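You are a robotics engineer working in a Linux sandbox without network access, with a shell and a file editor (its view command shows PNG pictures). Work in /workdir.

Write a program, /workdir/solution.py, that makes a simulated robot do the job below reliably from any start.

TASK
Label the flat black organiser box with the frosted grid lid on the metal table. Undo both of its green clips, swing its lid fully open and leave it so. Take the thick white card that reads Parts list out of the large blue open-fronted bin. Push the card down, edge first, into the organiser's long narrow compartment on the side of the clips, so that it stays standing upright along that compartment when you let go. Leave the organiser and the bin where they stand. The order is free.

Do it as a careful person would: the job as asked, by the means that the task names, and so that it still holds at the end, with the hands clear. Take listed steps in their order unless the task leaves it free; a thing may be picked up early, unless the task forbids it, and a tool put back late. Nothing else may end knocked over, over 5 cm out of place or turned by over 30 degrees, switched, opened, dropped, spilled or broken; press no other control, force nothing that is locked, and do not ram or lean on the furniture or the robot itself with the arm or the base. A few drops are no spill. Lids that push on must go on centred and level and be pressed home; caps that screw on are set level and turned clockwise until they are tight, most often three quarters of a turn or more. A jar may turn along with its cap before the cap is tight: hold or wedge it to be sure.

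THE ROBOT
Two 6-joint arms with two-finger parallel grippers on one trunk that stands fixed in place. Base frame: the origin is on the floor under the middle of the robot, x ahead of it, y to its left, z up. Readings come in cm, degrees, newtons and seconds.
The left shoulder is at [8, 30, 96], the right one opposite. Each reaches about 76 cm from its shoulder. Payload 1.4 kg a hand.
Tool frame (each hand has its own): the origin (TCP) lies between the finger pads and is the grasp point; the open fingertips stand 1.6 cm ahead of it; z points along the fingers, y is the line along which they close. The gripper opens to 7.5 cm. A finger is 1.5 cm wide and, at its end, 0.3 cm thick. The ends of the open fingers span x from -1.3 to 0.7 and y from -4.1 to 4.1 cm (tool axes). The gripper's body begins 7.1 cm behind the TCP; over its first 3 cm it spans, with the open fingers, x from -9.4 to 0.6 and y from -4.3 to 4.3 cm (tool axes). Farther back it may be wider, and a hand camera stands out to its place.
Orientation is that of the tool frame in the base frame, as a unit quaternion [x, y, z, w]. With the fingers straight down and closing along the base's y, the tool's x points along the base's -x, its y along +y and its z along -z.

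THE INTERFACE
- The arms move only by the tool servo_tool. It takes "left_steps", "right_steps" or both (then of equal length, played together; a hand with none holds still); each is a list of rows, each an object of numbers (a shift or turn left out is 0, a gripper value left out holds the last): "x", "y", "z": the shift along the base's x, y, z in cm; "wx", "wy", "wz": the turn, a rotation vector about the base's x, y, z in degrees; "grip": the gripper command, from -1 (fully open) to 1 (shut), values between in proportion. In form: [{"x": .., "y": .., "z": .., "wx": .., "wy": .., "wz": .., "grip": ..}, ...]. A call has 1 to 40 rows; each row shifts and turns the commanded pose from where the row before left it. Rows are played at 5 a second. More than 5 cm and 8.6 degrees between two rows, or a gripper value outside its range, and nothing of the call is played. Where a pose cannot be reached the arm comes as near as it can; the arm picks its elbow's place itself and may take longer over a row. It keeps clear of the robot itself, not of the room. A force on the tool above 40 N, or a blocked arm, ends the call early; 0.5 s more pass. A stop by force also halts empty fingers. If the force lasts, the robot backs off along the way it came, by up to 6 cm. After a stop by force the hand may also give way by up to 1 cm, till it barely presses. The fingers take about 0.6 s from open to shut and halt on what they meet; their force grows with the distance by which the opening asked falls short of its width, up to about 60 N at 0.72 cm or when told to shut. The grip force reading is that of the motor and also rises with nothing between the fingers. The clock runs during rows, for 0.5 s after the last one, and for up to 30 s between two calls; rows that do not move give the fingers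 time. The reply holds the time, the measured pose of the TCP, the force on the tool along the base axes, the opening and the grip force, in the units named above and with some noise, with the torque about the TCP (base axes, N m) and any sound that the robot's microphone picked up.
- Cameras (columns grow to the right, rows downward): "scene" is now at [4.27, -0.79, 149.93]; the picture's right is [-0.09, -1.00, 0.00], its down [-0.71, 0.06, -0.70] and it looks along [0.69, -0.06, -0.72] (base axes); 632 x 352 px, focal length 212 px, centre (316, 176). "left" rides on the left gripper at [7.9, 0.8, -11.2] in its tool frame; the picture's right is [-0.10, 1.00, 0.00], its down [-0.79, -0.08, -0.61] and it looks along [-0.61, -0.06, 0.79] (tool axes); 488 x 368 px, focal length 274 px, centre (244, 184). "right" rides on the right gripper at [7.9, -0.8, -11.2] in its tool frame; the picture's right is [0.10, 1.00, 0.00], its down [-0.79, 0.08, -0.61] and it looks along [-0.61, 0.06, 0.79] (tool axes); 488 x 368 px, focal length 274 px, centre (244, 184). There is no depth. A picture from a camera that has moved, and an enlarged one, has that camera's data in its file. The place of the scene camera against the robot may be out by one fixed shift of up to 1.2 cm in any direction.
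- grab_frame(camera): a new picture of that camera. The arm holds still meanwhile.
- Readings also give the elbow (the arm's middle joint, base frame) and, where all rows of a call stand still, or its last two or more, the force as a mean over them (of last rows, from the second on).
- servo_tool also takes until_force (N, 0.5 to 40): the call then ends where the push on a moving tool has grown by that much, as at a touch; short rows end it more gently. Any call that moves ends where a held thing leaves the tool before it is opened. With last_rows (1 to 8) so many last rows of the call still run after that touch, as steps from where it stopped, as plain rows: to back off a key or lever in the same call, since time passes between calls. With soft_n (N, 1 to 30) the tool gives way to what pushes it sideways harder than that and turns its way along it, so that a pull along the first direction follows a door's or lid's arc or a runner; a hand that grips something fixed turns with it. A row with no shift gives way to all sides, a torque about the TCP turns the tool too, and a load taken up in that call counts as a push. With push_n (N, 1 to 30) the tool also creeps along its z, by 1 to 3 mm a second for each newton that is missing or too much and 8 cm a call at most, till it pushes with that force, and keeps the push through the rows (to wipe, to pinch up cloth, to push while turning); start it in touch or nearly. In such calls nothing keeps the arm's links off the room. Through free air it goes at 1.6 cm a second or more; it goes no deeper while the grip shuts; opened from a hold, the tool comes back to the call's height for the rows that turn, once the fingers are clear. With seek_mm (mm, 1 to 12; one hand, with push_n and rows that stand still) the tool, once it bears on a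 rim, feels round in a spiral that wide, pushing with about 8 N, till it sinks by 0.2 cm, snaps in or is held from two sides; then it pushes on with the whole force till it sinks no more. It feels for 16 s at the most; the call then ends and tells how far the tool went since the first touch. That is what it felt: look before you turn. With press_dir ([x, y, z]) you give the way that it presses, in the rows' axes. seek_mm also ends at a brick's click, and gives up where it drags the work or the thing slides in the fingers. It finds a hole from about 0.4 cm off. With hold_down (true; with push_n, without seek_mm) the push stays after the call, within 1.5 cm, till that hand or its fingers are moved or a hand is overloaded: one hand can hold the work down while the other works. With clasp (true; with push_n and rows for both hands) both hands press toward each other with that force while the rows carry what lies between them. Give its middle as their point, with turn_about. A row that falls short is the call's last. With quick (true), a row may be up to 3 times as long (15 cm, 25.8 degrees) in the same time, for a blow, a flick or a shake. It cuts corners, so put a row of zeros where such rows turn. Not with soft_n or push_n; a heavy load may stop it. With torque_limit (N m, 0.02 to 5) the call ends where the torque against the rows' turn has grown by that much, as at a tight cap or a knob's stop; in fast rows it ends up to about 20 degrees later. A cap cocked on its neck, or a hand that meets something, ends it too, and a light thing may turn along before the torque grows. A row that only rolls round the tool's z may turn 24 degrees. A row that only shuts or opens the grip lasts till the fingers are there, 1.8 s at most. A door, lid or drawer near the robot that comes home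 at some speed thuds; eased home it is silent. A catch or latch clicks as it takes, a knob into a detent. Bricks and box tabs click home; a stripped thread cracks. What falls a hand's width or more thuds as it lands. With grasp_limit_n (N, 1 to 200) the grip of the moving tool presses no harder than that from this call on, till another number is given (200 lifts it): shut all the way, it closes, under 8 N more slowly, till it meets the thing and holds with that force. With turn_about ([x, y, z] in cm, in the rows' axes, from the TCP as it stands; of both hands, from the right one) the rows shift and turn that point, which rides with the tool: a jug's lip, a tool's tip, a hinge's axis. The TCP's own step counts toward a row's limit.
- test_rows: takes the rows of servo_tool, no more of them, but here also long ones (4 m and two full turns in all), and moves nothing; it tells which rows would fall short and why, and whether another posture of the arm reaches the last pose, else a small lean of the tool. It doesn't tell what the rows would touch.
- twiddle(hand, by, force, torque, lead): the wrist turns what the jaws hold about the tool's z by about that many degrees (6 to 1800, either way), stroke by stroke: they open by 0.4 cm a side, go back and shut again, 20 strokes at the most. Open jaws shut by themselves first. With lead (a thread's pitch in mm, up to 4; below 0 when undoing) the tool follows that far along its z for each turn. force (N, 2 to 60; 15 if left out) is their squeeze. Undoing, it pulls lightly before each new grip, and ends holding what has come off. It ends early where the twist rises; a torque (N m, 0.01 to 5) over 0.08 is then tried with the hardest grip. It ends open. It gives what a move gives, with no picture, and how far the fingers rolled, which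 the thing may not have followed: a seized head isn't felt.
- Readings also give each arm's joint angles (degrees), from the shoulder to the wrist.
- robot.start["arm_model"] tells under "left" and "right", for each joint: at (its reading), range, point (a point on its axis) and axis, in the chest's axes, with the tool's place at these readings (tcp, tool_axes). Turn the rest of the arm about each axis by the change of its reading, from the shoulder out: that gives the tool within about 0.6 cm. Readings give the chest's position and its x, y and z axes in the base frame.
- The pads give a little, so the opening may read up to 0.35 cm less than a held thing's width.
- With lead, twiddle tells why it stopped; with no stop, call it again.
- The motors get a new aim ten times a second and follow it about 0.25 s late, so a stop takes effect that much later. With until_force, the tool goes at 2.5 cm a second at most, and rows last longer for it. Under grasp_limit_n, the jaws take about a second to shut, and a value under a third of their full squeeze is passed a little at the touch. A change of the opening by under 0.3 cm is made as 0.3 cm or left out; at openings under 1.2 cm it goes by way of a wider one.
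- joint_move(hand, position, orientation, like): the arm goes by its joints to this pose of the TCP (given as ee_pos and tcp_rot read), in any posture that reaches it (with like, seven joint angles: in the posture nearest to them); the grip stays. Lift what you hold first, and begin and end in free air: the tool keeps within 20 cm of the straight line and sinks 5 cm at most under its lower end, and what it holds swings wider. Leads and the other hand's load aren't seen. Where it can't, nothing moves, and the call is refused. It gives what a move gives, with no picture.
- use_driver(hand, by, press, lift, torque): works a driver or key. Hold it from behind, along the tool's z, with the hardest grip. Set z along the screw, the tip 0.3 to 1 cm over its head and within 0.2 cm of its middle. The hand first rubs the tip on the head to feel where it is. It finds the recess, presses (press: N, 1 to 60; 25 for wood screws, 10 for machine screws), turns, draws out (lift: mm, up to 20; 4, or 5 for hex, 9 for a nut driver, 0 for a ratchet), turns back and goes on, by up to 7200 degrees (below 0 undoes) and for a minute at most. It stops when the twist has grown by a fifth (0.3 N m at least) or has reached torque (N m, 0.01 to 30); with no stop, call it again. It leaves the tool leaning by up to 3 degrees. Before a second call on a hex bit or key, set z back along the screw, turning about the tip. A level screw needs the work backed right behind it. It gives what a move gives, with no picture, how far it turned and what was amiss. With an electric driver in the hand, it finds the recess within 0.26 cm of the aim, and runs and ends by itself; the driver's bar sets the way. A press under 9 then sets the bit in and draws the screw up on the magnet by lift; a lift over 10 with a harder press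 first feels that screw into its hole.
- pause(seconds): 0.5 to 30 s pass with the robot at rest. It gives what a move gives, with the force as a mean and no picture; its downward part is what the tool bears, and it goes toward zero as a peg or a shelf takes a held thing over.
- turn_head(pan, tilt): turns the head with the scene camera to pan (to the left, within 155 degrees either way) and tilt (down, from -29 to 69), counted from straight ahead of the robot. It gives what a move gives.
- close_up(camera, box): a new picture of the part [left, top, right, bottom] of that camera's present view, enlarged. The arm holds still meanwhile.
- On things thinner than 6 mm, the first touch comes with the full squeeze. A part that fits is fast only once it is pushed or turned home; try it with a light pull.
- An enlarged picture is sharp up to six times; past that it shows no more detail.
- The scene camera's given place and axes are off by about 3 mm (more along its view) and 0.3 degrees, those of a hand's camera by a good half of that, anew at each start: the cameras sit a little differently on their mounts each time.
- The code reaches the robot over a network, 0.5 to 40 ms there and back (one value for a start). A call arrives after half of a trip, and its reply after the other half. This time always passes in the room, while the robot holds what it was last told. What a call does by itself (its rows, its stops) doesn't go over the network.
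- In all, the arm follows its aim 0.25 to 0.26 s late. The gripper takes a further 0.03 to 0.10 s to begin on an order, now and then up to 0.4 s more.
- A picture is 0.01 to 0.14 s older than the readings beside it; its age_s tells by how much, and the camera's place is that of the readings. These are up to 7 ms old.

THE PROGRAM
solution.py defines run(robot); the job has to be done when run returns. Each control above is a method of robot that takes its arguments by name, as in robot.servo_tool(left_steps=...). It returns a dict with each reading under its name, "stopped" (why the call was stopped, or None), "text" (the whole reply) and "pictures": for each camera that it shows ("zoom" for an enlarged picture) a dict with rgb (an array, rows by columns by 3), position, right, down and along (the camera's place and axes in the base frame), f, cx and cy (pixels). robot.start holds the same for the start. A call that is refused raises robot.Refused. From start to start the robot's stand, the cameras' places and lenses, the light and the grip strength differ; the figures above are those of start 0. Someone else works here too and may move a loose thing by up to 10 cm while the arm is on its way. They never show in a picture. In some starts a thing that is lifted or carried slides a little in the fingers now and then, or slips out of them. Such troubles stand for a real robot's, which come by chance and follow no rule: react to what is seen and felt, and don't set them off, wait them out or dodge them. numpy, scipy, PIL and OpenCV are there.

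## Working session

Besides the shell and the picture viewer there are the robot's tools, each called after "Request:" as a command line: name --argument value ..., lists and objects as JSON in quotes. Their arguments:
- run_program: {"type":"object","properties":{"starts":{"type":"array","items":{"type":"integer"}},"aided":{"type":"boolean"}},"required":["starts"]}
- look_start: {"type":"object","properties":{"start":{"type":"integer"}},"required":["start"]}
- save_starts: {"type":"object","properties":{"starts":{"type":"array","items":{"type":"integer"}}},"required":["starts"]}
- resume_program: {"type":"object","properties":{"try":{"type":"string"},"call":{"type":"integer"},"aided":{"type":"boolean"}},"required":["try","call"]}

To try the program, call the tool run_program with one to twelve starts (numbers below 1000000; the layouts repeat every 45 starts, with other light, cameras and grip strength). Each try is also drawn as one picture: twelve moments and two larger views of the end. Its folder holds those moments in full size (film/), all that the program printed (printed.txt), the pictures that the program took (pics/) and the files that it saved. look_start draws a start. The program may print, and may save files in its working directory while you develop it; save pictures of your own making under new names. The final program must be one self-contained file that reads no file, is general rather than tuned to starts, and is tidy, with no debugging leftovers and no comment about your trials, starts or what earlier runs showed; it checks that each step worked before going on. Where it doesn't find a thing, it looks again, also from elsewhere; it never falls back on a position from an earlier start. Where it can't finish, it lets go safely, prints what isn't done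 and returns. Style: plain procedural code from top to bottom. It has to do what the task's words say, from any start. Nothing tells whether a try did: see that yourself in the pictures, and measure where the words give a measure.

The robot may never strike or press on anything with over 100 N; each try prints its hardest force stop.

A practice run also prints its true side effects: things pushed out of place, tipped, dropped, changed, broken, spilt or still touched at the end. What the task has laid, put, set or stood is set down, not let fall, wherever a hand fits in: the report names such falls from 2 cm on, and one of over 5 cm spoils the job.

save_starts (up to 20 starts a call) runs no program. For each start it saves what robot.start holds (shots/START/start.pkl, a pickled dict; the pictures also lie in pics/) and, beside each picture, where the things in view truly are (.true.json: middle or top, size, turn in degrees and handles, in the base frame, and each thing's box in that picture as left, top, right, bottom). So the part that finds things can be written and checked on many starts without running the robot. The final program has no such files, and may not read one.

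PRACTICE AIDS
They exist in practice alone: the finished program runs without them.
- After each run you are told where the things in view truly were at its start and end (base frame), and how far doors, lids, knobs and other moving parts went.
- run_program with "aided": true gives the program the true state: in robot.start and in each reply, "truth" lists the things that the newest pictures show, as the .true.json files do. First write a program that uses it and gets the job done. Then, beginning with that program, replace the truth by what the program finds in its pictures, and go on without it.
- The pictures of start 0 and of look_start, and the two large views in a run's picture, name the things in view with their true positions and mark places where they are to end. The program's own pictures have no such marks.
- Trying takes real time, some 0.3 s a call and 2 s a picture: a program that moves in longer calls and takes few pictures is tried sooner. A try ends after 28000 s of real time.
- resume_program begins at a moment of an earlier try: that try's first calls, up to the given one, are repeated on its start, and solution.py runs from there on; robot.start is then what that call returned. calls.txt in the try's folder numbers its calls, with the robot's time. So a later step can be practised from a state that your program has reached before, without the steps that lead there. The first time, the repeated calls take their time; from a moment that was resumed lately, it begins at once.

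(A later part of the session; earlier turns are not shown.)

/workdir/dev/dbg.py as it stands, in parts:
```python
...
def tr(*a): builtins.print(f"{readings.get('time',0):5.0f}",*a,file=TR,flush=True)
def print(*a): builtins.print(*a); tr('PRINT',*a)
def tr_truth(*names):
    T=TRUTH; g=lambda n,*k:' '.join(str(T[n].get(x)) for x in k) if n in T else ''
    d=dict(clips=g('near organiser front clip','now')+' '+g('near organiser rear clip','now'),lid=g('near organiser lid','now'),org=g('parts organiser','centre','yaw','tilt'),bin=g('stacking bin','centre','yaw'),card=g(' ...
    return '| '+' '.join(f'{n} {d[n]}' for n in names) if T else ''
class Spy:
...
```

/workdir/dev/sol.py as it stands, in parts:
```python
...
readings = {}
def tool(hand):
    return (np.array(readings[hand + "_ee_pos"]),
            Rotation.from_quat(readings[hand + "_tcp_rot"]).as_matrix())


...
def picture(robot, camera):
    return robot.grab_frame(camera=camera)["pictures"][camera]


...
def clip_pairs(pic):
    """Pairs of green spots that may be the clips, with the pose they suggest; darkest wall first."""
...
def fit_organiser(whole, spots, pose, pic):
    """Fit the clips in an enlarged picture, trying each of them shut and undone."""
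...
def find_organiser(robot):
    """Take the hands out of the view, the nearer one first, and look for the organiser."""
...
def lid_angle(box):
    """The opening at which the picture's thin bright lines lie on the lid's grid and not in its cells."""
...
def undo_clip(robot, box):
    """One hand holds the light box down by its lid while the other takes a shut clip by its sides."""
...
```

Request:
run_program --starts '[1105,2206,3307,4408,5509,6610,7711,8812,9913,10014,11115,12216]'

```text
start 1105: the program ran to its end; ended at 189 s after 173 calls; force stops 0; side effects: none; picture: runs/055_start1105/film.png
truly, at the start (base frame, cm): near organiser front clip middle [40.7, -13.0, 89.3], turned to 0.0 degrees (shut 0.0, open 75.0); near organiser rear clip middle [40.7, 3.0, 89.3], turned to 0.0 degrees (shut 0.0, open 75.0); near organiser lid middle [48.6, -5.0, 90.4], turned to -0.0 degrees (shut 0.0, open 105.0); parts manual middle [51.0, 18.9, 93.6], turned -90.0 degrees; stacking bin middle [51.0, 27.0, 91.2], turned -90.0 degrees; parts organiser middle [49.0, -5.0, 87.5], turned 0.0 degrees; front pull cord middle [68.7, -12.5, 86.1]; lid pull block middle [73.5, -11.2, 86.8], turned -90.0 degrees; waffle iron lid middle [79.5, -29.6, 92.5], turned to -0.0 degrees (shut 0.0, open 100.0); waffle iron middle [79.9, -29.6, 87.7], turned -90.0 degrees; rear pull cord middle [75.5, -11.0, 86.2]; browning dial middle [80.5, -29.6, 95.4], turned to 0.0 degrees (shut 0.0, open 240.0); paper towel middle [82.8, -29.0, 85.0], its own corners [[65.8, -18.0, 85.0], [65.8, -40.0, 85.0], [99.8, -40.0, 85.0], [99.8, -18.0, 85.0]], 100% lying open; round flask middle [71.8, 44.5, 91.8], turned -90.0 degrees; control cabinet door middle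 [38.0, 42.1, 47.0], turned to 0.0 degrees (shut 0.0, open 115.0)
truly, at the end (base frame, cm): near organiser front clip middle [39.5, -13.0, 87.0], turned to 75.0 degrees (shut 0.0, open 75.0); near organiser rear clip middle [39.3, 3.0, 87.0], turned to 75.0 degrees (shut 0.0, open 75.0); near organiser lid middle [58.8, -4.9, 97.8], turned to 105.0 degrees (shut 0.0, open 105.0); parts manual middle [46.5, -5.1, 93.6], turned -179.0 degrees; near organiser compartment top [45.5, -5.0, 85.4], turned 1.0 degrees; stacking bin middle [51.0, 27.0, 91.2], turned -90.0 degrees; parts organiser middle [49.2, -4.9, 87.5], turned 1.0 degrees
truly, parts that move: near organiser front clip turns from 0 (shut) to 75 (open) degrees: 0 at the start, 0 to 75 on the way, 75 at the end; near organiser rear clip turns from 0 (shut) to 75 (open) degrees: 0 at the start, 0 to 75 on the way, 75 at the end; near organiser lid turns from 0 (shut) to 105 (open) degrees: -0 at the start, -0 to 105 on the way, 105 at the end; waffle iron lid turns from 0 (shut) to 100 (open) degrees: -0 at the start, -0 to -0 on the way, -0 at the end; browning dial turns from 0 (shut) to 240 (open) degrees: 0 at the start, 0 to 0 on the way, 0 at the end; control cabinet door turns from 0 (shut) to 115 (open) degrees: 0 at the start, 0 to 0 on the way, 0 at the end
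The clips are undone, the lid is open and the card stands in the organiser.

start 2206: the program ran to its end; ended at 200 s after 170 calls; force stops 0; side effects: none; picture: runs/055_start2206/film.png
truly, at the start (base frame, cm): near organiser front clip middle [45.7, -23.0, 89.3], turned to 0.0 degrees (shut 0.0, open 75.0); near organiser rear clip middle [45.7, -7.0, 89.3], turned to 0.0 degrees (shut 0.0, open 75.0); near organiser lid middle [53.6, -15.0, 90.4], turned to -0.0 degrees (shut 0.0, open 105.0); parts manual middle [56.0, 8.9, 93.6], turned -90.0 degrees; parts organiser middle [54.0, -15.0, 87.5], turned 0.0 degrees; stacking bin middle [56.0, 17.0, 91.2], turned -90.0 degrees; front pull cord middle [73.7, -22.5, 86.1]; lid pull block middle [78.5, -21.2, 86.8], turned -90.0 degrees; cabinet latch middle [42.6, 54.7, 59.5], turned to -0.0 degrees (shut 0.0, open 90.0); rear pull cord middle [80.5, -21.0, 86.2]; control cabinet door middle [43.0, 32.1, 47.0], turned to 0.0 degrees (shut 0.0, open 115.0)
truly, at the end (base frame, cm): near organiser front clip middle [45.6, -22.9, 87.0], turned to 75.0 degrees (shut 0.0, open 75.0); near organiser rear clip middle [45.0, -6.9, 87.0], turned to 75.0 degrees (shut 0.0, open 75.0); near organiser lid middle [64.7, -14.1, 97.8], turned to 105.0 degrees (shut 0.0, open 105.0); parts manual middle [52.2, -15.2, 93.6], turned -177.0 degrees; near organiser compartment top [51.4, -14.6, 85.4], turned 2.0 degrees; stacking bin middle [56.0, 17.0, 91.2], turned -90.0 degrees; parts organiser middle [55.1, -14.5, 87.5], turned 2.0 degrees
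truly, parts that move: near organiser front clip turns from 0 (shut) to 75 (open) degrees: 0 at the start, 0 to 75 on the way, 75 at the end; near organiser rear clip turns from 0 (shut) to 75 (open) degrees: 0 at the start, 0 to 75 on the way, 75 at the end; near organiser lid turns from 0 (shut) to 105 (open) degrees: -0 at the start, -0 to 105 on the way, 105 at the end; cabinet latch turns from 0 (shut) to 90 (open) degrees: -0 at the start, -0 to -0 on the way, -0 at the end; control cabinet door turns from 0 (shut) to 115 (open) degrees: 0 at the start, 0 to 0 on the way, 0 at the end; waffle iron lid turns from 0 (shut) to 100 (open) degrees: -0 at the start, -0 to -0 on the way, -0 at the end; browning dial turns from 0 (shut) to 240 (open) degrees: 0 at the start, 0 to 0 on the way, 0 at the end
The clips are undone, the lid is open and the card stands in the organiser.

start 3307: the program ran to its end; ended at 205 s after 180 calls; force stops 0; side effects: none; picture: runs/055_start3307/film.png
truly, at the start (base frame, cm): near organiser front clip middle [45.7, -18.0, 89.3], turned to 0.0 degrees (shut 0.0, open 75.0); near organiser rear clip middle [45.7, -2.0, 89.3], turned to 0.0 degrees (shut 0.0, open 75.0); near organiser lid middle [53.6, -10.0, 90.4], turned to -0.0 degrees (shut 0.0, open 105.0); parts manual middle [56.0, 13.9, 93.6], turned -90.0 degrees; near organiser compartment top [50.3, -10.0, 85.4], turned 0.0 degrees; parts organiser middle [54.0, -10.0, 87.5], turned 0.0 degrees; stacking bin middle [56.0, 22.0, 91.2], turned -90.0 degrees; front pull cord middle [73.7, -17.5, 86.1]; lid pull block middle [78.5, -16.2, 86.8], turned -90.0 degrees; cabinet latch middle [42.6, 59.7, 59.5], turned to -0.0 degrees (shut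 0.0, open 90.0); rear pull cord middle [80.5, -16.0, 86.2]; control cabinet door middle [43.0, 37.1, 47.0], turned to 0.0 degrees (shut 0.0, open 115.0)
truly, at the end (base frame, cm): near organiser front clip middle [45.6, -18.2, 87.0], turned to 75.0 degrees (shut 0.0, open 75.0); near organiser rear clip middle [45.0, -2.2, 87.0], turned to 75.0 degrees (shut 0.0, open 75.0); near organiser lid middle [64.7, -9.4, 97.8], turned to 105.0 degrees (shut 0.0, open 105.0); parts manual middle [51.7, -10.5, 93.6], turned -177.0 degrees; near organiser compartment top [51.4, -10.0, 85.4], turned 2.0 degrees; stacking bin middle [56.0, 22.0, 91.2], turned -90.0 degrees; parts organiser middle [55.1, -9.8, 87.5], turned 2.0 degrees
truly, parts that move: near organiser front clip turns from 0 (shut) to 75 (open) degrees: 0 at the start, 0 to 75 on the way, 75 at the end; near organiser rear clip turns from 0 (shut) to 75 (open) degrees: 0 at the start, 0 to 75 on the way, 75 at the end; near organiser lid turns from 0 (shut) to 105 (open) degrees: -0 at the start, -0 to 105 on the way, 105 at the end; cabinet latch turns from 0 (shut) to 90 (open) degrees: -0 at the start, -0 to -0 on the way, -0 at the end; control cabinet door turns from 0 (shut) to 115 (open) degrees: 0 at the start, 0 to 0 on the way, 0 at the end; waffle iron lid turns from 0 (shut) to 100 (open) degrees: -0 at the start, -0 to -0 on the way, -0 at the end; browning dial turns from 0 (shut) to 240 (open) degrees: 0 at the start, 0 to 0 on the way, 0 at the end
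The clips are undone, the lid is open and the card stands in the organiser.

start 4408: the program ran to its end; ended at 197 s after 171 calls; force stops 0; side effects: none; picture: runs/055_start4408/film.png
truly, at the start (base frame, cm): near organiser front clip middle [50.7, -18.0, 89.3], turned to 0.0 degrees (shut 0.0, open 75.0); near organiser rear clip middle [50.7, -2.0, 89.3], turned to 0.0 degrees (shut 0.0, open 75.0); near organiser lid middle [58.6, -10.0, 90.4], turned to -0.0 degrees (shut 0.0, open 105.0); parts manual middle [61.0, 13.9, 93.6], turned -90.0 degrees; near organiser compartment top [55.3, -10.0, 85.4], turned 0.0 degrees; stacking bin middle [61.1, 22.0, 91.2], turned -90.0 degrees; parts organiser middle [59.0, -10.0, 87.5], turned 0.0 degrees; front pull cord middle [78.7, -17.5, 86.1]; cabinet latch middle [47.6, 59.7, 59.5], turned to -0.0 degrees (shut 0.0, open 90.0); control cabinet door middle [48.0, 37.1, 47.0], turned to 0.0 degrees (shut 0.0, open 115.0); round flask middle [81.8, 39.5, 91.8], turned -90.0 degrees
truly, at the end (base frame, cm): near organiser front clip middle [52.5, -18.4, 87.0], turned to 75.0 degrees (shut 0.0, open 75.0); near organiser rear clip middle [51.1, -2.4, 87.0], turned to 75.0 degrees (shut 0.0, open 75.0); near organiser lid middle [71.1, -8.6, 97.8], turned to 105.0 degrees (shut 0.0, open 105.0); parts manual middle [57.1, -9.9, 93.6], turned -176.0 degrees; near organiser compartment top [57.9, -9.8, 85.4], turned 5.0 degrees; stacking bin middle [61.1, 22.0, 91.2], turned -90.0 degrees
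truly, parts that move: near organiser front clip turns from 0 (shut) to 75 (open) degrees: 0 at the start, 0 to 75 on the way, 75 at the end; near organiser rear clip turns from 0 (shut) to 75 (open) degrees: 0 at the start, 0 to 75 on the way, 75 at the end; near organiser lid turns from 0 (shut) to 105 (open) degrees: -0 at the start, -0 to 105 on the way, 105 at the end; cabinet latch turns from 0 (shut) to 90 (open) degrees: -0 at the start, -0 to -0 on the way, -0 at the end; control cabinet door turns from 0 (shut) to 115 (open) degrees: 0 at the start, 0 to 0 on the way, 0 at the end; waffle iron lid turns from 0 (shut) to 100 (open) degrees: -0 at the start, -0 to -0 on the way, -0 at the end; browning dial turns from 0 (shut) to 240 (open) degrees: 0 at the start, 0 to 0 on the way, 0 at the end
The clips are undone, the lid is open and the card stands in the organiser.

start 5509: the program ran to its end; ended at 190 s after 168 calls; force stops 0; side effects: none; picture: runs/055_start5509/film.png
truly, at the start (base frame, cm): near organiser front clip middle [40.7, -18.0, 89.3], turned to 0.0 degrees (shut 0.0, open 75.0); near organiser rear clip middle [40.7, -2.0, 89.3], turned to 0.0 degrees (shut 0.0, open 75.0); near organiser lid middle [48.6, -10.0, 90.4], turned to -0.0 degrees (shut 0.0, open 105.0); parts manual middle [51.0, 13.9, 93.6], turned -90.0 degrees; parts organiser middle [49.0, -10.0, 87.5], turned 0.0 degrees; stacking bin middle [51.0, 22.0, 91.2], turned -90.0 degrees; front pull cord middle [68.7, -17.5, 86.1]; lid pull block middle [73.5, -16.2, 86.8], turned -90.0 degrees; rear pull cord middle [75.5, -16.0, 86.2]; waffle iron lid middle [79.5, -34.6, 92.5], turned to -0.0 degrees (shut 0.0, open 100.0); waffle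 iron middle [79.9, -34.6, 87.7], turned -90.0 degrees; browning dial middle [80.5, -34.6, 95.4], turned to 0.0 degrees (shut 0.0, open 240.0); cabinet latch middle [37.6, 59.7, 59.5], turned to -0.0 degrees (shut 0.0, open 90.0); round flask middle [71.8, 39.5, 91.8], turned -90.0 degrees; control cabinet door middle [38.0, 37.1, 47.0], turned to 0.0 degrees (shut 0.0, open 115.0); paper towel middle [82.8, -34.0, 85.0], its own corners [[65.8, -23.0, 85.0], [65.8, -45.0, 85.0], [99.8, -45.0, 85.0], [99.8, -23.0, 85.0]], 100% lying open
truly, at the end (base frame, cm): near organiser front clip middle [40.1, -18.3, 87.0], turned to 75.0 degrees (shut 0.0, open 75.0); near organiser rear clip middle [39.5, -2.3, 87.0], turned to 75.0 degrees (shut 0.0, open 75.0); near organiser lid middle [59.2, -9.7, 97.8], turned to 105.0 degrees (shut 0.0, open 105.0); parts manual middle [46.1, -10.5, 93.6], turned -178.0 degrees; near organiser compartment top [45.9, -10.1, 85.4], turned 2.0 degrees; stacking bin middle [51.0, 22.0, 91.2], turned -90.0 degrees; parts organiser middle [49.6, -10.0, 87.5], turned 2.0 degrees
truly, parts that move: near organiser front clip turns from 0 (shut) to 75 (open) degrees: 0 at the start, 0 to 75 on the way, 75 at the end; near organiser rear clip turns from 0 (shut) to 75 (open) degrees: 0 at the start, 0 to 75 on the way, 75 at the end; near organiser lid turns from 0 (shut) to 105 (open) degrees: -0 at the start, -0 to 105 on the way, 105 at the end; waffle iron lid turns from 0 (shut) to 100 (open) degrees: -0 at the start, -0 to -0 on the way, -0 at the end; browning dial turns from 0 (shut) to 240 (open) degrees: 0 at the start, 0 to 0 on the way, 0 at the end; cabinet latch turns from 0 (shut) to 90 (open) degrees: -0 at the start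, -0 to -0 on the way, -0 at the end; control cabinet door turns from 0 (shut) to 115 (open) degrees: 0 at the start, 0 to 0 on the way, 0 at the end
The clips are undone, the lid is open and the card stands in the organiser.

start 6610: the program ran to its end; ended at 331 s after 299 calls; force stops 0; side effects: none; picture: runs/055_start6610/film.png
truly, at the start (base frame, cm): near organiser front clip middle [40.7, -18.0, 89.3], turned to 0.0 degrees (shut 0.0, open 75.0); near organiser rear clip middle [40.7, -2.0, 89.3], turned to 0.0 degrees (shut 0.0, open 75.0); near organiser lid middle [48.6, -10.0, 90.4], turned to -0.0 degrees (shut 0.0, open 105.0); parts manual middle [51.0, 13.9, 93.6], turned -90.0 degrees; parts organiser middle [49.0, -10.0, 87.5], turned 0.0 degrees; stacking bin middle [51.0, 22.0, 91.2], turned -90.0 degrees; front pull cord middle [68.7, -17.5, 86.1]; lid pull block middle [73.5, -16.2, 86.8], turned -90.0 degrees; rear pull cord middle [75.5, -16.0, 86.2]; waffle iron lid middle [79.5, -34.6, 92.5], turned to -0.0 degrees (shut 0.0, open 100.0); waffle iron middle [79.9, -34.6, 87.7], turned -90.0 degrees; browning dial middle [80.5, -34.6, 95.4], turned to 0.0 degrees (shut 0.0, open 240.0); cabinet latch middle [37.6, 59.7, 59.5], turned to -0.0 degrees (shut 0.0, open 90.0); round flask middle [71.8, 39.5, 91.8], turned -90.0 degrees; control cabinet door middle [38.0, 37.1, 47.0], turned to 0.0 degrees (shut 0.0, open 115.0); paper towel middle [82.8, -34.0, 85.0], its own corners [[65.8, -23.0, 85.0], [65.8, -45.0, 85.0], [99.8, -45.0, 85.0], [99.8, -23.0, 85.0]], 100% lying open
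truly, at the end (base frame, cm): near organiser front clip middle [41.9, -18.1, 87.0], turned to 75.0 degrees (shut 0.0, open 75.0); near organiser rear clip middle [40.2, -2.2, 87.0], turned to 75.0 degrees (shut 0.0, open 75.0); near organiser lid middle [60.3, -8.1, 97.8], turned to 105.0 degrees (shut 0.0, open 105.0); parts manual middle [47.7, -10.0, 93.6], turned -173.0 degrees; near organiser compartment top [47.2, -9.5, 85.4], turned 6.0 degrees; stacking bin middle [51.0, 22.0, 91.2], turned -90.0 degrees; parts organiser middle [50.8, -9.1, 87.5], turned 6.0 degrees
truly, parts that move: near organiser front clip turns from 0 (shut) to 75 (open) degrees: 0 at the start, 0 to 75 on the way, 75 at the end; near organiser rear clip turns from 0 (shut) to 75 (open) degrees: 0 at the start, 0 to 75 on the way, 75 at the end; near organiser lid turns from 0 (shut) to 105 (open) degrees: -0 at the start, -0 to 105 on the way, 105 at the end; waffle iron lid turns from 0 (shut) to 100 (open) degrees: -0 at the start, -0 to -0 on the way, -0 at the end; browning dial turns from 0 (shut) to 240 (open) degrees: 0 at the start, 0 to 0 on the way, 0 at the end; cabinet latch turns from 0 (shut) to 90 (open) degrees: -0 at the start, -0 to -0 on the way, -0 at the end; control cabinet door turns from 0 (shut) to 115 (open) degrees: 0 at the start, 0 to 0 on the way, 0 at the end
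The clips are undone, the lid is open and the card stands in the organiser.

start 7711: the program ran to its end; ended at 203 s after 176 calls; force stops 0; side effects: none; picture: runs/055_start7711/film.png
truly, at the start (base frame, cm): near organiser front clip middle [45.7, -23.0, 89.3], turned to 0.0 degrees (shut 0.0, open 75.0); near organiser rear clip middle [45.7, -7.0, 89.3], turned to 0.0 degrees (shut 0.0, open 75.0); near organiser lid middle [53.6, -15.0, 90.4], turned to -0.0 degrees (shut 0.0, open 105.0); parts manual middle [56.0, 8.9, 93.6], turned -90.0 degrees; parts organiser middle [54.0, -15.0, 87.5], turned 0.0 degrees; stacking bin middle [56.0, 17.0, 91.2], turned -90.0 degrees; front pull cord middle [73.7, -22.5, 86.1]; lid pull block middle [78.5, -21.2, 86.8], turned -90.0 degrees; cabinet latch middle [42.6, 54.7, 59.5], turned to -0.0 degrees (shut 0.0, open 90.0); rear pull cord middle [80.5, -21.0, 86.2]; control cabinet door middle [43.0, 32.1, 47.0], turned to 0.0 degrees (shut 0.0, open 115.0)
truly, at the end (base frame, cm): near organiser front clip middle [45.2, -23.2, 87.0], turned to 75.0 degrees (shut 0.0, open 75.0); near organiser rear clip middle [45.1, -7.2, 87.0], turned to 75.0 degrees (shut 0.0, open 75.0); near organiser lid middle [64.5, -15.0, 97.8], turned to 105.0 degrees (shut 0.0, open 105.0); parts manual middle [51.5, -15.8, 93.6], turned 180.0 degrees; near organiser compartment top [51.2, -15.1, 85.4], turned 0.0 degrees; stacking bin middle [56.0, 17.0, 91.2], turned -90.0 degrees; parts organiser middle [54.9, -15.1, 87.5], turned 0.0 degrees
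truly, parts that move: near organiser front clip turns from 0 (shut) to 75 (open) degrees: 0 at the start, 0 to 75 on the way, 75 at the end; near organiser rear clip turns from 0 (shut) to 75 (open) degrees: 0 at the start, 0 to 75 on the way, 75 at the end; near organiser lid turns from 0 (shut) to 105 (open) degrees: -0 at the start, -0 to 105 on the way, 105 at the end; cabinet latch turns from 0 (shut) to 90 (open) degrees: -0 at the start, -0 to -0 on the way, -0 at the end; control cabinet door turns from 0 (shut) to 115 (open) degrees: 0 at the start, 0 to 0 on the way, 0 at the end; waffle iron lid turns from 0 (shut) to 100 (open) degrees: -0 at the start, -0 to -0 on the way, -0 at the end; browning dial turns from 0 (shut) to 240 (open) degrees: 0 at the start, 0 to 0 on the way, 0 at the end
The clips are undone, the lid is open and the card stands in the organiser.

start 8812: the program ran to its end; ended at 199 s after 172 calls; force stops 0; side effects: none; picture: runs/055_start8812/film.png
truly, at the start (base frame, cm): near organiser front clip middle [50.7, -18.0, 89.3], turned to 0.0 degrees (shut 0.0, open 75.0); near organiser rear clip middle [50.7, -2.0, 89.3], turned to 0.0 degrees (shut 0.0, open 75.0); near organiser lid middle [58.6, -10.0, 90.4], turned to -0.0 degrees (shut 0.0, open 105.0); parts manual middle [61.0, 13.9, 93.6], turned -90.0 degrees; near organiser compartment top [55.3, -10.0, 85.4], turned 0.0 degrees; stacking bin middle [61.0, 22.0, 91.2], turned -90.0 degrees; parts organiser middle [59.0, -10.0, 87.5], turned 0.0 degrees; front pull cord middle [78.7, -17.5, 86.1]; cabinet latch middle [47.6, 59.7, 59.5], turned to -0.0 degrees (shut 0.0, open 90.0); control cabinet door middle [48.0, 37.1, 47.0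], turned to 0.0 degrees (shut 0.0, open 115.0); round flask middle [81.8, 39.5, 91.8], turned -90.0 degrees
truly, at the end (base frame, cm): near organiser front clip middle [49.8, -18.1, 87.0], turned to 75.0 degrees (shut 0.0, open 75.0); near organiser rear clip middle [49.5, -2.1, 87.0], turned to 75.0 degrees (shut 0.0, open 75.0); near organiser lid middle [69.0, -9.7, 97.8], turned to 105.0 degrees (shut 0.0, open 105.0); parts manual middle [56.4, -10.6, 93.6], turned -178.0 degrees; near organiser compartment top [55.8, -10.0, 85.4], turned 1.0 degrees; stacking bin middle [61.0, 22.0, 91.2], turned -90.0 degrees
truly, parts that move: near organiser front clip turns from 0 (shut) to 75 (open) degrees: 0 at the start, 0 to 75 on the way, 75 at the end; near organiser rear clip turns from 0 (shut) to 75 (open) degrees: 0 at the start, 0 to 75 on the way, 75 at the end; near organiser lid turns from 0 (shut) to 105 (open) degrees: -0 at the start, -0 to 105 on the way, 105 at the end; cabinet latch turns from 0 (shut) to 90 (open) degrees: -0 at the start, -0 to -0 on the way, -0 at the end; control cabinet door turns from 0 (shut) to 115 (open) degrees: 0 at the start, 0 to 0 on the way, 0 at the end; waffle iron lid turns from 0 (shut) to 100 (open) degrees: -0 at the start, -0 to -0 on the way, -0 at the end; browning dial turns from 0 (shut) to 240 (open) degrees: 0 at the start, 0 to 0 on the way, 0 at the end
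The clips are undone, the lid is open and the card stands in the organiser.

start 9913: the program ran to its end; ended at 197 s after 173 calls; force stops 0; side effects: none; picture: runs/055_start9913/film.png
truly, at the start (base frame, cm): near organiser front clip middle [50.7, -18.0, 89.3], turned to 0.0 degrees (shut 0.0, open 75.0); near organiser rear clip middle [50.7, -2.0, 89.3], turned to 0.0 degrees (shut 0.0, open 75.0); near organiser lid middle [58.6, -10.0, 90.4], turned to -0.0 degrees (shut 0.0, open 105.0); parts manual middle [61.0, 13.9, 93.6], turned -90.0 degrees; stacking bin middle [61.0, 22.0, 91.2], turned -90.0 degrees; parts organiser middle [59.0, -10.0, 87.5], turned 0.0 degrees; front pull cord middle [78.7, -17.5, 86.1]; cabinet latch middle [47.6, 59.7, 59.5], turned to -0.0 degrees (shut 0.0, open 90.0); control cabinet door middle [48.0, 37.1, 47.0], turned to 0.0 degrees (shut 0.0, open 115.0); round flask middle [81.8, 39.5, 91.8], turned -90.0 degrees
truly, at the end (base frame, cm): near organiser front clip middle [49.5, -18.0, 87.0], turned to 75.0 degrees (shut 0.0, open 75.0); near organiser rear clip middle [49.3, -2.0, 87.0], turned to 75.0 degrees (shut 0.0, open 75.0); near organiser lid middle [68.8, -9.9, 97.8], turned to 105.0 degrees (shut 0.0, open 105.0); parts manual middle [56.0, -10.5, 93.6], turned -179.0 degrees; near organiser compartment top [55.5, -10.0, 85.4], turned 0.0 degrees; stacking bin middle [61.0, 22.0, 91.2], turned -90.0 degrees
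truly, parts that move: near organiser front clip turns from 0 (shut) to 75 (open) degrees: 0 at the start, 0 to 75 on the way, 75 at the end; near organiser rear clip turns from 0 (shut) to 75 (open) degrees: 0 at the start, 0 to 75 on the way, 75 at the end; near organiser lid turns from 0 (shut) to 105 (open) degrees: -0 at the start, -0 to 105 on the way, 105 at the end; cabinet latch turns from 0 (shut) to 90 (open) degrees: -0 at the start, -0 to -0 on the way, -0 at the end; control cabinet door turns from 0 (shut) to 115 (open) degrees: 0 at the start, 0 to 0 on the way, 0 at the end; waffle iron lid turns from 0 (shut) to 100 (open) degrees: -0 at the start, -0 to -0 on the way, -0 at the end; browning dial turns from 0 (shut) to 240 (open) degrees: 0 at the start, 0 to 0 on the way, 0 at the end
The clips are undone, the lid is open and the card stands in the organiser.

start 10014: the program ran to its end; ended at 193 s after 170 calls; force stops 0; side effects: none; picture: runs/055_start10014/film.png
truly, at the start (base frame, cm): near organiser front clip middle [40.7, -18.0, 89.3], turned to 0.0 degrees (shut 0.0, open 75.0); near organiser rear clip middle [40.7, -2.0, 89.3], turned to 0.0 degrees (shut 0.0, open 75.0); near organiser lid middle [48.6, -10.0, 90.4], turned to -0.0 degrees (shut 0.0, open 105.0); parts manual middle [51.0, 13.9, 93.6], turned -90.0 degrees; parts organiser middle [49.0, -10.0, 87.5], turned 0.0 degrees; stacking bin middle [51.0, 22.0, 91.2], turned -90.0 degrees; front pull cord middle [68.7, -17.5, 86.1]; lid pull block middle [73.5, -16.2, 86.8], turned -90.0 degrees; rear pull cord middle [75.5, -16.0, 86.2]; waffle iron lid middle [79.5, -34.6, 92.5], turned to -0.0 degrees (shut 0.0, open 100.0); waffle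 iron middle [79.9, -34.6, 87.7], turned -90.0 degrees; browning dial middle [80.5, -34.6, 95.4], turned to 0.0 degrees (shut 0.0, open 240.0); cabinet latch middle [37.6, 59.7, 59.5], turned to -0.0 degrees (shut 0.0, open 90.0); round flask middle [71.8, 39.5, 91.8], turned -90.0 degrees; control cabinet door middle [38.0, 37.1, 47.0], turned to 0.0 degrees (shut 0.0, open 115.0); paper towel middle [82.8, -34.0, 85.0], its own corners [[65.8, -23.0, 85.0], [65.8, -45.0, 85.0], [99.8, -45.0, 85.0], [99.8, -23.0, 85.0]], 100% lying open
truly, at the end (base frame, cm): near organiser front clip middle [40.0, -17.9, 87.0], turned to 75.0 degrees (shut 0.0, open 75.0); near organiser rear clip middle [39.8, -1.9, 87.2], turned to 71.8 degrees (shut 0.0, open 75.0); near organiser lid middle [59.3, -9.7, 97.8], turned to 105.0 degrees (shut 0.0, open 105.0); parts manual middle [46.6, -10.1, 93.6], turned -179.0 degrees; near organiser compartment top [46.0, -9.9, 85.4], turned 1.0 degrees; stacking bin middle [51.0, 22.0, 91.2], turned -90.0 degrees; parts organiser middle [49.7, -9.8, 87.5], turned 1.0 degrees
truly, parts that move: near organiser front clip turns from 0 (shut) to 75 (open) degrees: 0 at the start, 0 to 75 on the way, 75 at the end; near organiser rear clip turns from 0 (shut) to 75 (open) degrees: 0 at the start, 0 to 75 on the way, 71.8 at the end; near organiser lid turns from 0 (shut) to 105 (open) degrees: -0 at the start, -0 to 105 on the way, 105 at the end; waffle iron lid turns from 0 (shut) to 100 (open) degrees: -0 at the start, -0 to -0 on the way, -0 at the end; browning dial turns from 0 (shut) to 240 (open) degrees: 0 at the start, 0 to 0 on the way, 0 at the end; cabinet latch turns from 0 (shut) to 90 (open) degrees: -0 at the start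, -0 to -0 on the way, -0 at the end; control cabinet door turns from 0 (shut) to 115 (open) degrees: 0 at the start, 0 to 0 on the way, 0 at the end
The clips are undone, the lid is open and the card stands in the organiser.

start 11115: the program ran to its end; ended at 190 s after 169 calls; force stops 0; side effects: none; picture: runs/055_start11115/film.png
truly, at the start (base frame, cm): near organiser front clip middle [40.7, -13.0, 89.3], turned to 0.0 degrees (shut 0.0, open 75.0); near organiser rear clip middle [40.7, 3.0, 89.3], turned to 0.0 degrees (shut 0.0, open 75.0); near organiser lid middle [48.6, -5.0, 90.4], turned to -0.0 degrees (shut 0.0, open 105.0); parts manual middle [51.0, 18.9, 93.6], turned -90.0 degrees; stacking bin middle [51.0, 27.0, 91.2], turned -90.0 degrees; parts organiser middle [49.0, -5.0, 87.5], turned 0.0 degrees; front pull cord middle [68.7, -12.5, 86.1]; lid pull block middle [73.5, -11.2, 86.8], turned -90.0 degrees; waffle iron lid middle [79.5, -29.6, 92.5], turned to -0.0 degrees (shut 0.0, open 100.0); waffle iron middle [79.9, -29.6, 87.7], turned -90.0 degrees; rear pull cord middle [75.5, -11.0, 86.2]; browning dial middle [80.5, -29.6, 95.4], turned to 0.0 degrees (shut 0.0, open 240.0); paper towel middle [82.8, -29.0, 85.0], its own corners [[65.8, -18.0, 85.0], [65.8, -40.0, 85.0], [99.8, -40.0, 85.0], [99.8, -18.0, 85.0]], 100% lying open; round flask middle [71.8, 44.5, 91.8], turned -90.0 degrees; control cabinet door middle [38.0, 42.1, 47.0], turned to 0.0 degrees (shut 0.0, open 115.0)
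truly, at the end (base frame, cm): near organiser front clip middle [39.5, -13.1, 87.0], turned to 75.0 degrees (shut 0.0, open 75.0); near organiser rear clip middle [39.3, 2.9, 87.0], turned to 75.0 degrees (shut 0.0, open 75.0); near organiser lid middle [58.8, -4.9, 97.8], turned to 105.0 degrees (shut 0.0, open 105.0); parts manual middle [46.5, -5.3, 93.6], turned -178.0 degrees; near organiser compartment top [45.6, -5.0, 85.4], turned 1.0 degrees; stacking bin middle [51.0, 27.0, 91.2], turned -90.0 degrees; parts organiser middle [49.3, -5.0, 87.5], turned 1.0 degrees
truly, parts that move: near organiser front clip turns from 0 (shut) to 75 (open) degrees: 0 at the start, 0 to 75 on the way, 75 at the end; near organiser rear clip turns from 0 (shut) to 75 (open) degrees: 0 at the start, 0 to 75 on the way, 75 at the end; near organiser lid turns from 0 (shut) to 105 (open) degrees: -0 at the start, -0 to 105 on the way, 105 at the end; waffle iron lid turns from 0 (shut) to 100 (open) degrees: -0 at the start, -0 to -0 on the way, -0 at the end; browning dial turns from 0 (shut) to 240 (open) degrees: 0 at the start, 0 to 0 on the way, 0 at the end; control cabinet door turns from 0 (shut) to 115 (open) degrees: 0 at the start, 0 to 0 on the way, 0 at the end
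The clips are undone, the lid is open and the card stands in the organiser.

start 12216: the program ran to its end; ended at 190 s after 167 calls; force stops 0; side effects: none; picture: runs/055_start12216/film.png
truly, at the start (base frame, cm): near organiser front clip middle [45.7, -23.0, 89.3], turned to 0.0 degrees (shut 0.0, open 75.0); near organiser rear clip middle [45.7, -7.0, 89.3], turned to 0.0 degrees (shut 0.0, open 75.0); near organiser lid middle [53.6, -15.0, 90.4], turned to -0.0 degrees (shut 0.0, open 105.0); parts manual middle [56.0, 8.9, 93.6], turned -90.0 degrees; parts organiser middle [54.0, -15.0, 87.5], turned 0.0 degrees; stacking bin middle [56.0, 17.0, 91.2], turned -90.0 degrees; front pull cord middle [73.7, -22.5, 86.1]; lid pull block middle [78.5, -21.2, 86.8], turned -90.0 degrees; cabinet latch middle [42.6, 54.7, 59.5], turned to -0.0 degrees (shut 0.0, open 90.0); rear pull cord middle [80.5, -21.0, 86.2]; control cabinet door middle [43.0, 32.1, 47.0], turned to 0.0 degrees (shut 0.0, open 115.0)
truly, at the end (base frame, cm): near organiser front clip middle [45.4, -23.1, 87.0], turned to 75.0 degrees (shut 0.0, open 75.0); near organiser rear clip middle [44.6, -7.1, 87.0], turned to 75.0 degrees (shut 0.0, open 75.0); near organiser lid middle [64.4, -14.2, 97.8], turned to 105.0 degrees (shut 0.0, open 105.0); parts manual middle [51.6, -14.9, 93.6], turned -177.0 degrees; near organiser compartment top [51.2, -14.8, 85.4], turned 3.0 degrees; stacking bin middle [56.0, 17.0, 91.2], turned -90.0 degrees; parts organiser middle [54.9, -14.6, 87.5], turned 3.0 degrees
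truly, parts that move: near organiser front clip turns from 0 (shut) to 75 (open) degrees: 0 at the start, 0 to 75 on the way, 75 at the end; near organiser rear clip turns from 0 (shut) to 75 (open) degrees: 0 at the start, 0 to 75 on the way, 75 at the end; near organiser lid turns from 0 (shut) to 105 (open) degrees: -0 at the start, -0 to 105 on the way, 105 at the end; cabinet latch turns from 0 (shut) to 90 (open) degrees: -0 at the start, -0 to -0 on the way, -0 at the end; control cabinet door turns from 0 (shut) to 115 (open) degrees: 0 at the start, 0 to 0 on the way, 0 at the end; waffle iron lid turns from 0 (shut) to 100 (open) degrees: -0 at the start, -0 to -0 on the way, -0 at the end; browning dial turns from 0 (shut) to 240 (open) degrees: 0 at the start, 0 to 0 on the way, 0 at the end
The clips are undone, the lid is open and the card stands in the organiser.
```

```bash
cd /workdir; cp dev/sol.py dev/sol_055.py; cat > dev/t32.py <<'EOF'
import sys,glob,json,importlib.util,numpy as np
from PIL import Image
spec=importlib.util.spec_from_file_location('sol','/workdir/dev/sol.py'); S=importlib.util.module_from_spec(spec); spec.loader.exec_module(S)
np.set_printoptions(precision=2,suppress=True,linewidth=170)
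def load(f):
    j=json.load(open(f[:-4]+'.json')); p={k:(np.array(v) if isinstance(v,list) else v) for k,v in j.items()}
    p['rgb']=np.array(Image.open(f).convert('RGB')); return p
for d in sys.argv[1:]:
    print(d); fs=sorted(glob.glob(d+'/pics/*.png'))
    for a,b in zip(fs,fs[1:]):
        if a.endswith('scene.png') and b.endswith('zoom.png'):
            w,z=load(a),load(b)
            for spots,pose in S.clip_pairs(w)[:1]:
                try: box=S.fit_organiser(w,spots,pose,z)
                except Exception as e: box=None
                if box: print(' ',b[-12:-9],box['origin'],round(box['yaw'],1),box['clips'],S.lid_angle(box))
EOF
cat runs/055_start4408/pics/006_zoom.json | head -c 600; echo; python3 dev/t32.py runs/055_start4408 runs/055_start6610
```

```text
{"position": [3.88, -0.01, 149.3], "right": [-0.0009, -1.0, 0.0], "down": [-0.7655, 0.0007, -0.6434], "along": [0.6434, -0.0006, -0.7655], "f": 753.1, "cx": 185.7, "cy": 284.1, "age_s": 0.043}
runs/055_start4408
  006 [59.18 -9.82 85.62] -0.0 [-0.5  -0.72] 0
  066 [ 59.44 -10.06  85.69] -1.3 [-0.05 75.14] 0
  120 [60.86 -9.25 85.75] 3.6 [75.21 74.99] 0
  122 [60.86 -9.25 85.75] 3.6 [75.26 74.99] 0
  154 [61.6  -9.32 85.79] 5.3 [75.08 75.24] 106
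  156 [61.6  -9.33 85.79] 5.2 [75.34 75.1 ] 106
  158 [61.53 -9.3  85.72] 5.4 [72. 72.] 103
  179 [61.6  -9.31 85.81] 5.3 [75.54 74.96] 79
  183 [61.6  -9.33 85.8 ] 5.2 [75.41 74.85] 107
  186 [61.67 -9.31 85.71] 5.3 [75.52 75.  ] 106
  192 [61.59 -9.32 85.81] 5.2 [75.45 75.1 ] 105
  197 [61.65 -9.3  85.75] 5.3 [75.44 75.11] 106
runs/055_start6610
  006 [49.39 -9.71 85.32] 0.2 [1.03 0.43] 0
  063 [49.37 -9.71 85.35] 0.3 [ 0.23 76.73] 0
  137 [49.31 -9.73 85.33] 0.1 [ 0.15 75.81] 0
  208 [49.31 -9.71 85.33] 0.1 [ 0.5  75.08] 0
  260 [50.7  -8.87 85.44] 5.9 [75.98 75.88] 0
  262 [50.7  -8.87 85.44] 5.9 [76.04 76.08] 0
  292 [51.11 -8.82 85.42] 6.5 [75.89 76.07] 105
  294 [51.11 -8.82 85.42] 6.5 [75.75 76.12] 105
  296 [49.95 -8.83 83.69] 6.9 [0. 0.] 86
  316 [51.05 -8.8  85.51] 6.5 [75.94 76.05] 106
  320 [51.04 -8.8  85.52] 6.5 [75.79 76.19] 104
  323 [51.09 -8.81 85.45] 6.5 [75.99 76.08] 105
  329 [51.08 -8.81 85.47] 6.5 [75.64 76.03] 105
  334 [51.09 -8.81 85.47] 6.5 [76.07 75.74] 105
```

```bash
cd /workdir; grep -n close_up runs/055_start6610/calls.txt | head -3; grep -n close_up runs/055_start4408/calls.txt | head -3; cat > dev/t33.py <<'EOF'

_play=play
def play(robot,hand,rows,**o):
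    _play(robot,hand,rows,**o)
    by=[f.function for f in inspect.stack(0)[1:6]]
    if 'undo_clip' in by and 'touch_down' not in by:
        box=BOX[0]; p,a=tool('right'); h,_=tool('left')
        tr('P',hand[0],[b for b in by if b not in('shift','w')][0][:10].ljust(10),'R',box['axes'].T@(p+a@[0,0,1.6]-box['origin']),readings['right_finger_gap'],readings['right_force'],'Lz',h[2],readings['left_force'][2],tr_truth('clips','org'))
BOX=[None]
def run(robot):
    robot=Spy(robot); readings.update(robot.start)
    box=BOX[0]=find_organiser(robot)
    _sw=swing_clip
    def sw(robot,hand,*a):
        picture(robot,hand); _sw(robot,hand,*a); picture(robot,hand)
    globals()['swing_clip']=sw
    undo_clip(robot,box)
    find_organiser(robot)
EOF
cat dev/sol.py dev/dbg.py dev/t33.py > solution.py
```

```text
5:5 5.5 s close_up
53:53 62.2 s close_up
116:116 129.3 s close_up
5:5 5.6 s close_up
55:55 65.6 s close_up
100:100 121.3 s close_up
```

Request:
resume_program --try "055_start6610" --call 51 --aided true

```text
start 6610: the program ran to its end; ended at 124 s after 54 calls; force stops 0; side effects: none; picture: runs/056_start6610/film.png
truly, at the start (base frame, cm): near organiser front clip middle [40.7, -18.0, 89.3], turned to 0.0 degrees (shut 0.0, open 75.0); near organiser rear clip middle [40.7, -2.0, 89.3], turned to 0.0 degrees (shut 0.0, open 75.0); near organiser lid middle [48.6, -10.0, 90.4], turned to -0.0 degrees (shut 0.0, open 105.0); parts manual middle [51.0, 13.9, 93.6], turned -90.0 degrees; parts organiser middle [49.0, -10.0, 87.5], turned 0.0 degrees; stacking bin middle [51.0, 22.0, 91.2], turned -90.0 degrees; front pull cord middle [68.7, -17.5, 86.1]; lid pull block middle [73.5, -16.2, 86.8], turned -90.0 degrees; rear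 pull cord middle [75.5, -16.0, 86.2]; waffle iron lid middle [79.5, -34.6, 92.5], turned to -0.0 degrees (shut 0.0, open 100.0); waffle iron middle [79.9, -34.6, 87.7], turned -90.0 degrees; browning dial middle [80.5, -34.6, 95.4], turned to 0.0 degrees (shut 0.0, open 240.0); cabinet latch middle [37.6, 59.7, 59.5], turned to -0.0 degrees (shut 0.0, open 90.0); round flask middle [71.8, 39.5, 91.8], turned -90.0 degrees; control cabinet door middle [38.0, 37.1, 47.0], turned to 0.0 degrees (shut 0.0, open 115.0); paper towel middle [82.8, -34.0, 85.0], its own corners [[65.8, -23.0, 85.0], [65.8, -45.0, 85.0], [99.8, -45.0, 85.0], [99.8, -23.0, 85.0]], 100% lying open
truly, at the end (base frame, cm): near organiser front clip middle [41.3, -18.0, 87.0], turned to 75.0 degrees (shut 0.0, open 75.0); near organiser rear clip middle [39.9, -2.1, 87.0], turned to 75.0 degrees (shut 0.0, open 75.0); near organiser lid middle [50.0, -9.2, 90.4], turned to -0.0 degrees (shut 0.0, open 105.0); parts manual middle [51.0, 13.9, 93.6], turned -90.0 degrees; near organiser compartment top [46.7, -9.5, 85.4], turned 5.0 degrees; stacking bin middle [51.0, 22.0, 91.2], turned -90.0 degrees; parts organiser middle [50.4, -9.2, 87.5], turned 5.0 degrees
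truly, parts that move: near organiser front clip turns from 0 (shut) to 75 (open) degrees: 0 at the start, 0 to 75 on the way, 75 at the end; near organiser rear clip turns from 0 (shut) to 75 (open) degrees: 0 at the start, 0 to 75 on the way, 75 at the end; near organiser lid turns from 0 (shut) to 105 (open) degrees: -0 at the start, -0 to -0 on the way, -0 at the end; waffle iron lid turns from 0 (shut) to 100 (open) degrees: -0 at the start, -0 to -0 on the way, -0 at the end; browning dial turns from 0 (shut) to 240 (open) degrees: 0 at the start, 0 to 0 on the way, 0 at the end; cabinet latch turns from 0 (shut) to 90 (open) degrees: -0 at the start, -0 to -0 on the way, -0 at the end; control cabinet door turns from 0 (shut) to 115 (open) degrees: 0 at the start, 0 to 0 on the way, 0 at the end
```

Request:
resume_program --try "055_start4408" --call 53 --aided true

```text
start 4408: the program ran to its end; ended at 122 s after 49 calls; force stops 0; side effects: none; picture: runs/057_start4408/film.png
truly, at the start (base frame, cm): near organiser front clip middle [50.7, -18.0, 89.3], turned to 0.0 degrees (shut 0.0, open 75.0); near organiser rear clip middle [50.7, -2.0, 89.3], turned to 0.0 degrees (shut 0.0, open 75.0); near organiser lid middle [58.6, -10.0, 90.4], turned to -0.0 degrees (shut 0.0, open 105.0); parts manual middle [61.0, 13.9, 93.6], turned -90.0 degrees; near organiser compartment top [55.3, -10.0, 85.4], turned 0.0 degrees; stacking bin middle [61.1, 22.0, 91.2], turned -90.0 degrees; parts organiser middle [59.0, -10.0, 87.5], turned 0.0 degrees; front pull cord middle [78.7, -17.5, 86.1]; cabinet latch middle [47.6, 59.7, 59.5], turned to -0.0 degrees (shut 0.0, open 90.0); control cabinet door middle [48.0, 37.1,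 47.0], turned to 0.0 degrees (shut 0.0, open 115.0); round flask middle [81.8, 39.5, 91.8], turned -90.0 degrees
truly, at the end (base frame, cm): near organiser front clip middle [50.4, -18.0, 87.0], turned to 75.0 degrees (shut 0.0, open 75.0); near organiser rear clip middle [50.1, -2.0, 87.0], turned to 75.0 degrees (shut 0.0, open 75.0); near organiser lid middle [59.7, -9.9, 90.4], turned to -0.0 degrees (shut 0.0, open 105.0); parts manual middle [61.0, 13.9, 93.6], turned -90.0 degrees; near organiser compartment top [56.4, -9.9, 85.4], turned 1.0 degrees; stacking bin middle [61.1, 22.0, 91.2], turned -90.0 degrees
truly, parts that move: near organiser front clip turns from 0 (shut) to 75 (open) degrees: 0 at the start, 0 to 75 on the way, 75 at the end; near organiser rear clip turns from 0 (shut) to 75 (open) degrees: 0 at the start, 0 to 75 on the way, 75 at the end; near organiser lid turns from 0 (shut) to 105 (open) degrees: -0 at the start, -0 to -0 on the way, -0 at the end; cabinet latch turns from 0 (shut) to 90 (open) degrees: -0 at the start, -0 to -0 on the way, -0 at the end; control cabinet door turns from 0 (shut) to 115 (open) degrees: 0 at the start, 0 to 0 on the way, 0 at the end; waffle iron lid turns from 0 (shut) to 100 (open) degrees: -0 at the start, -0 to -0 on the way, -0 at the end; browning dial turns from 0 (shut) to 240 (open) degrees: 0 at the start, 0 to 0 on the way, 0 at the end
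```

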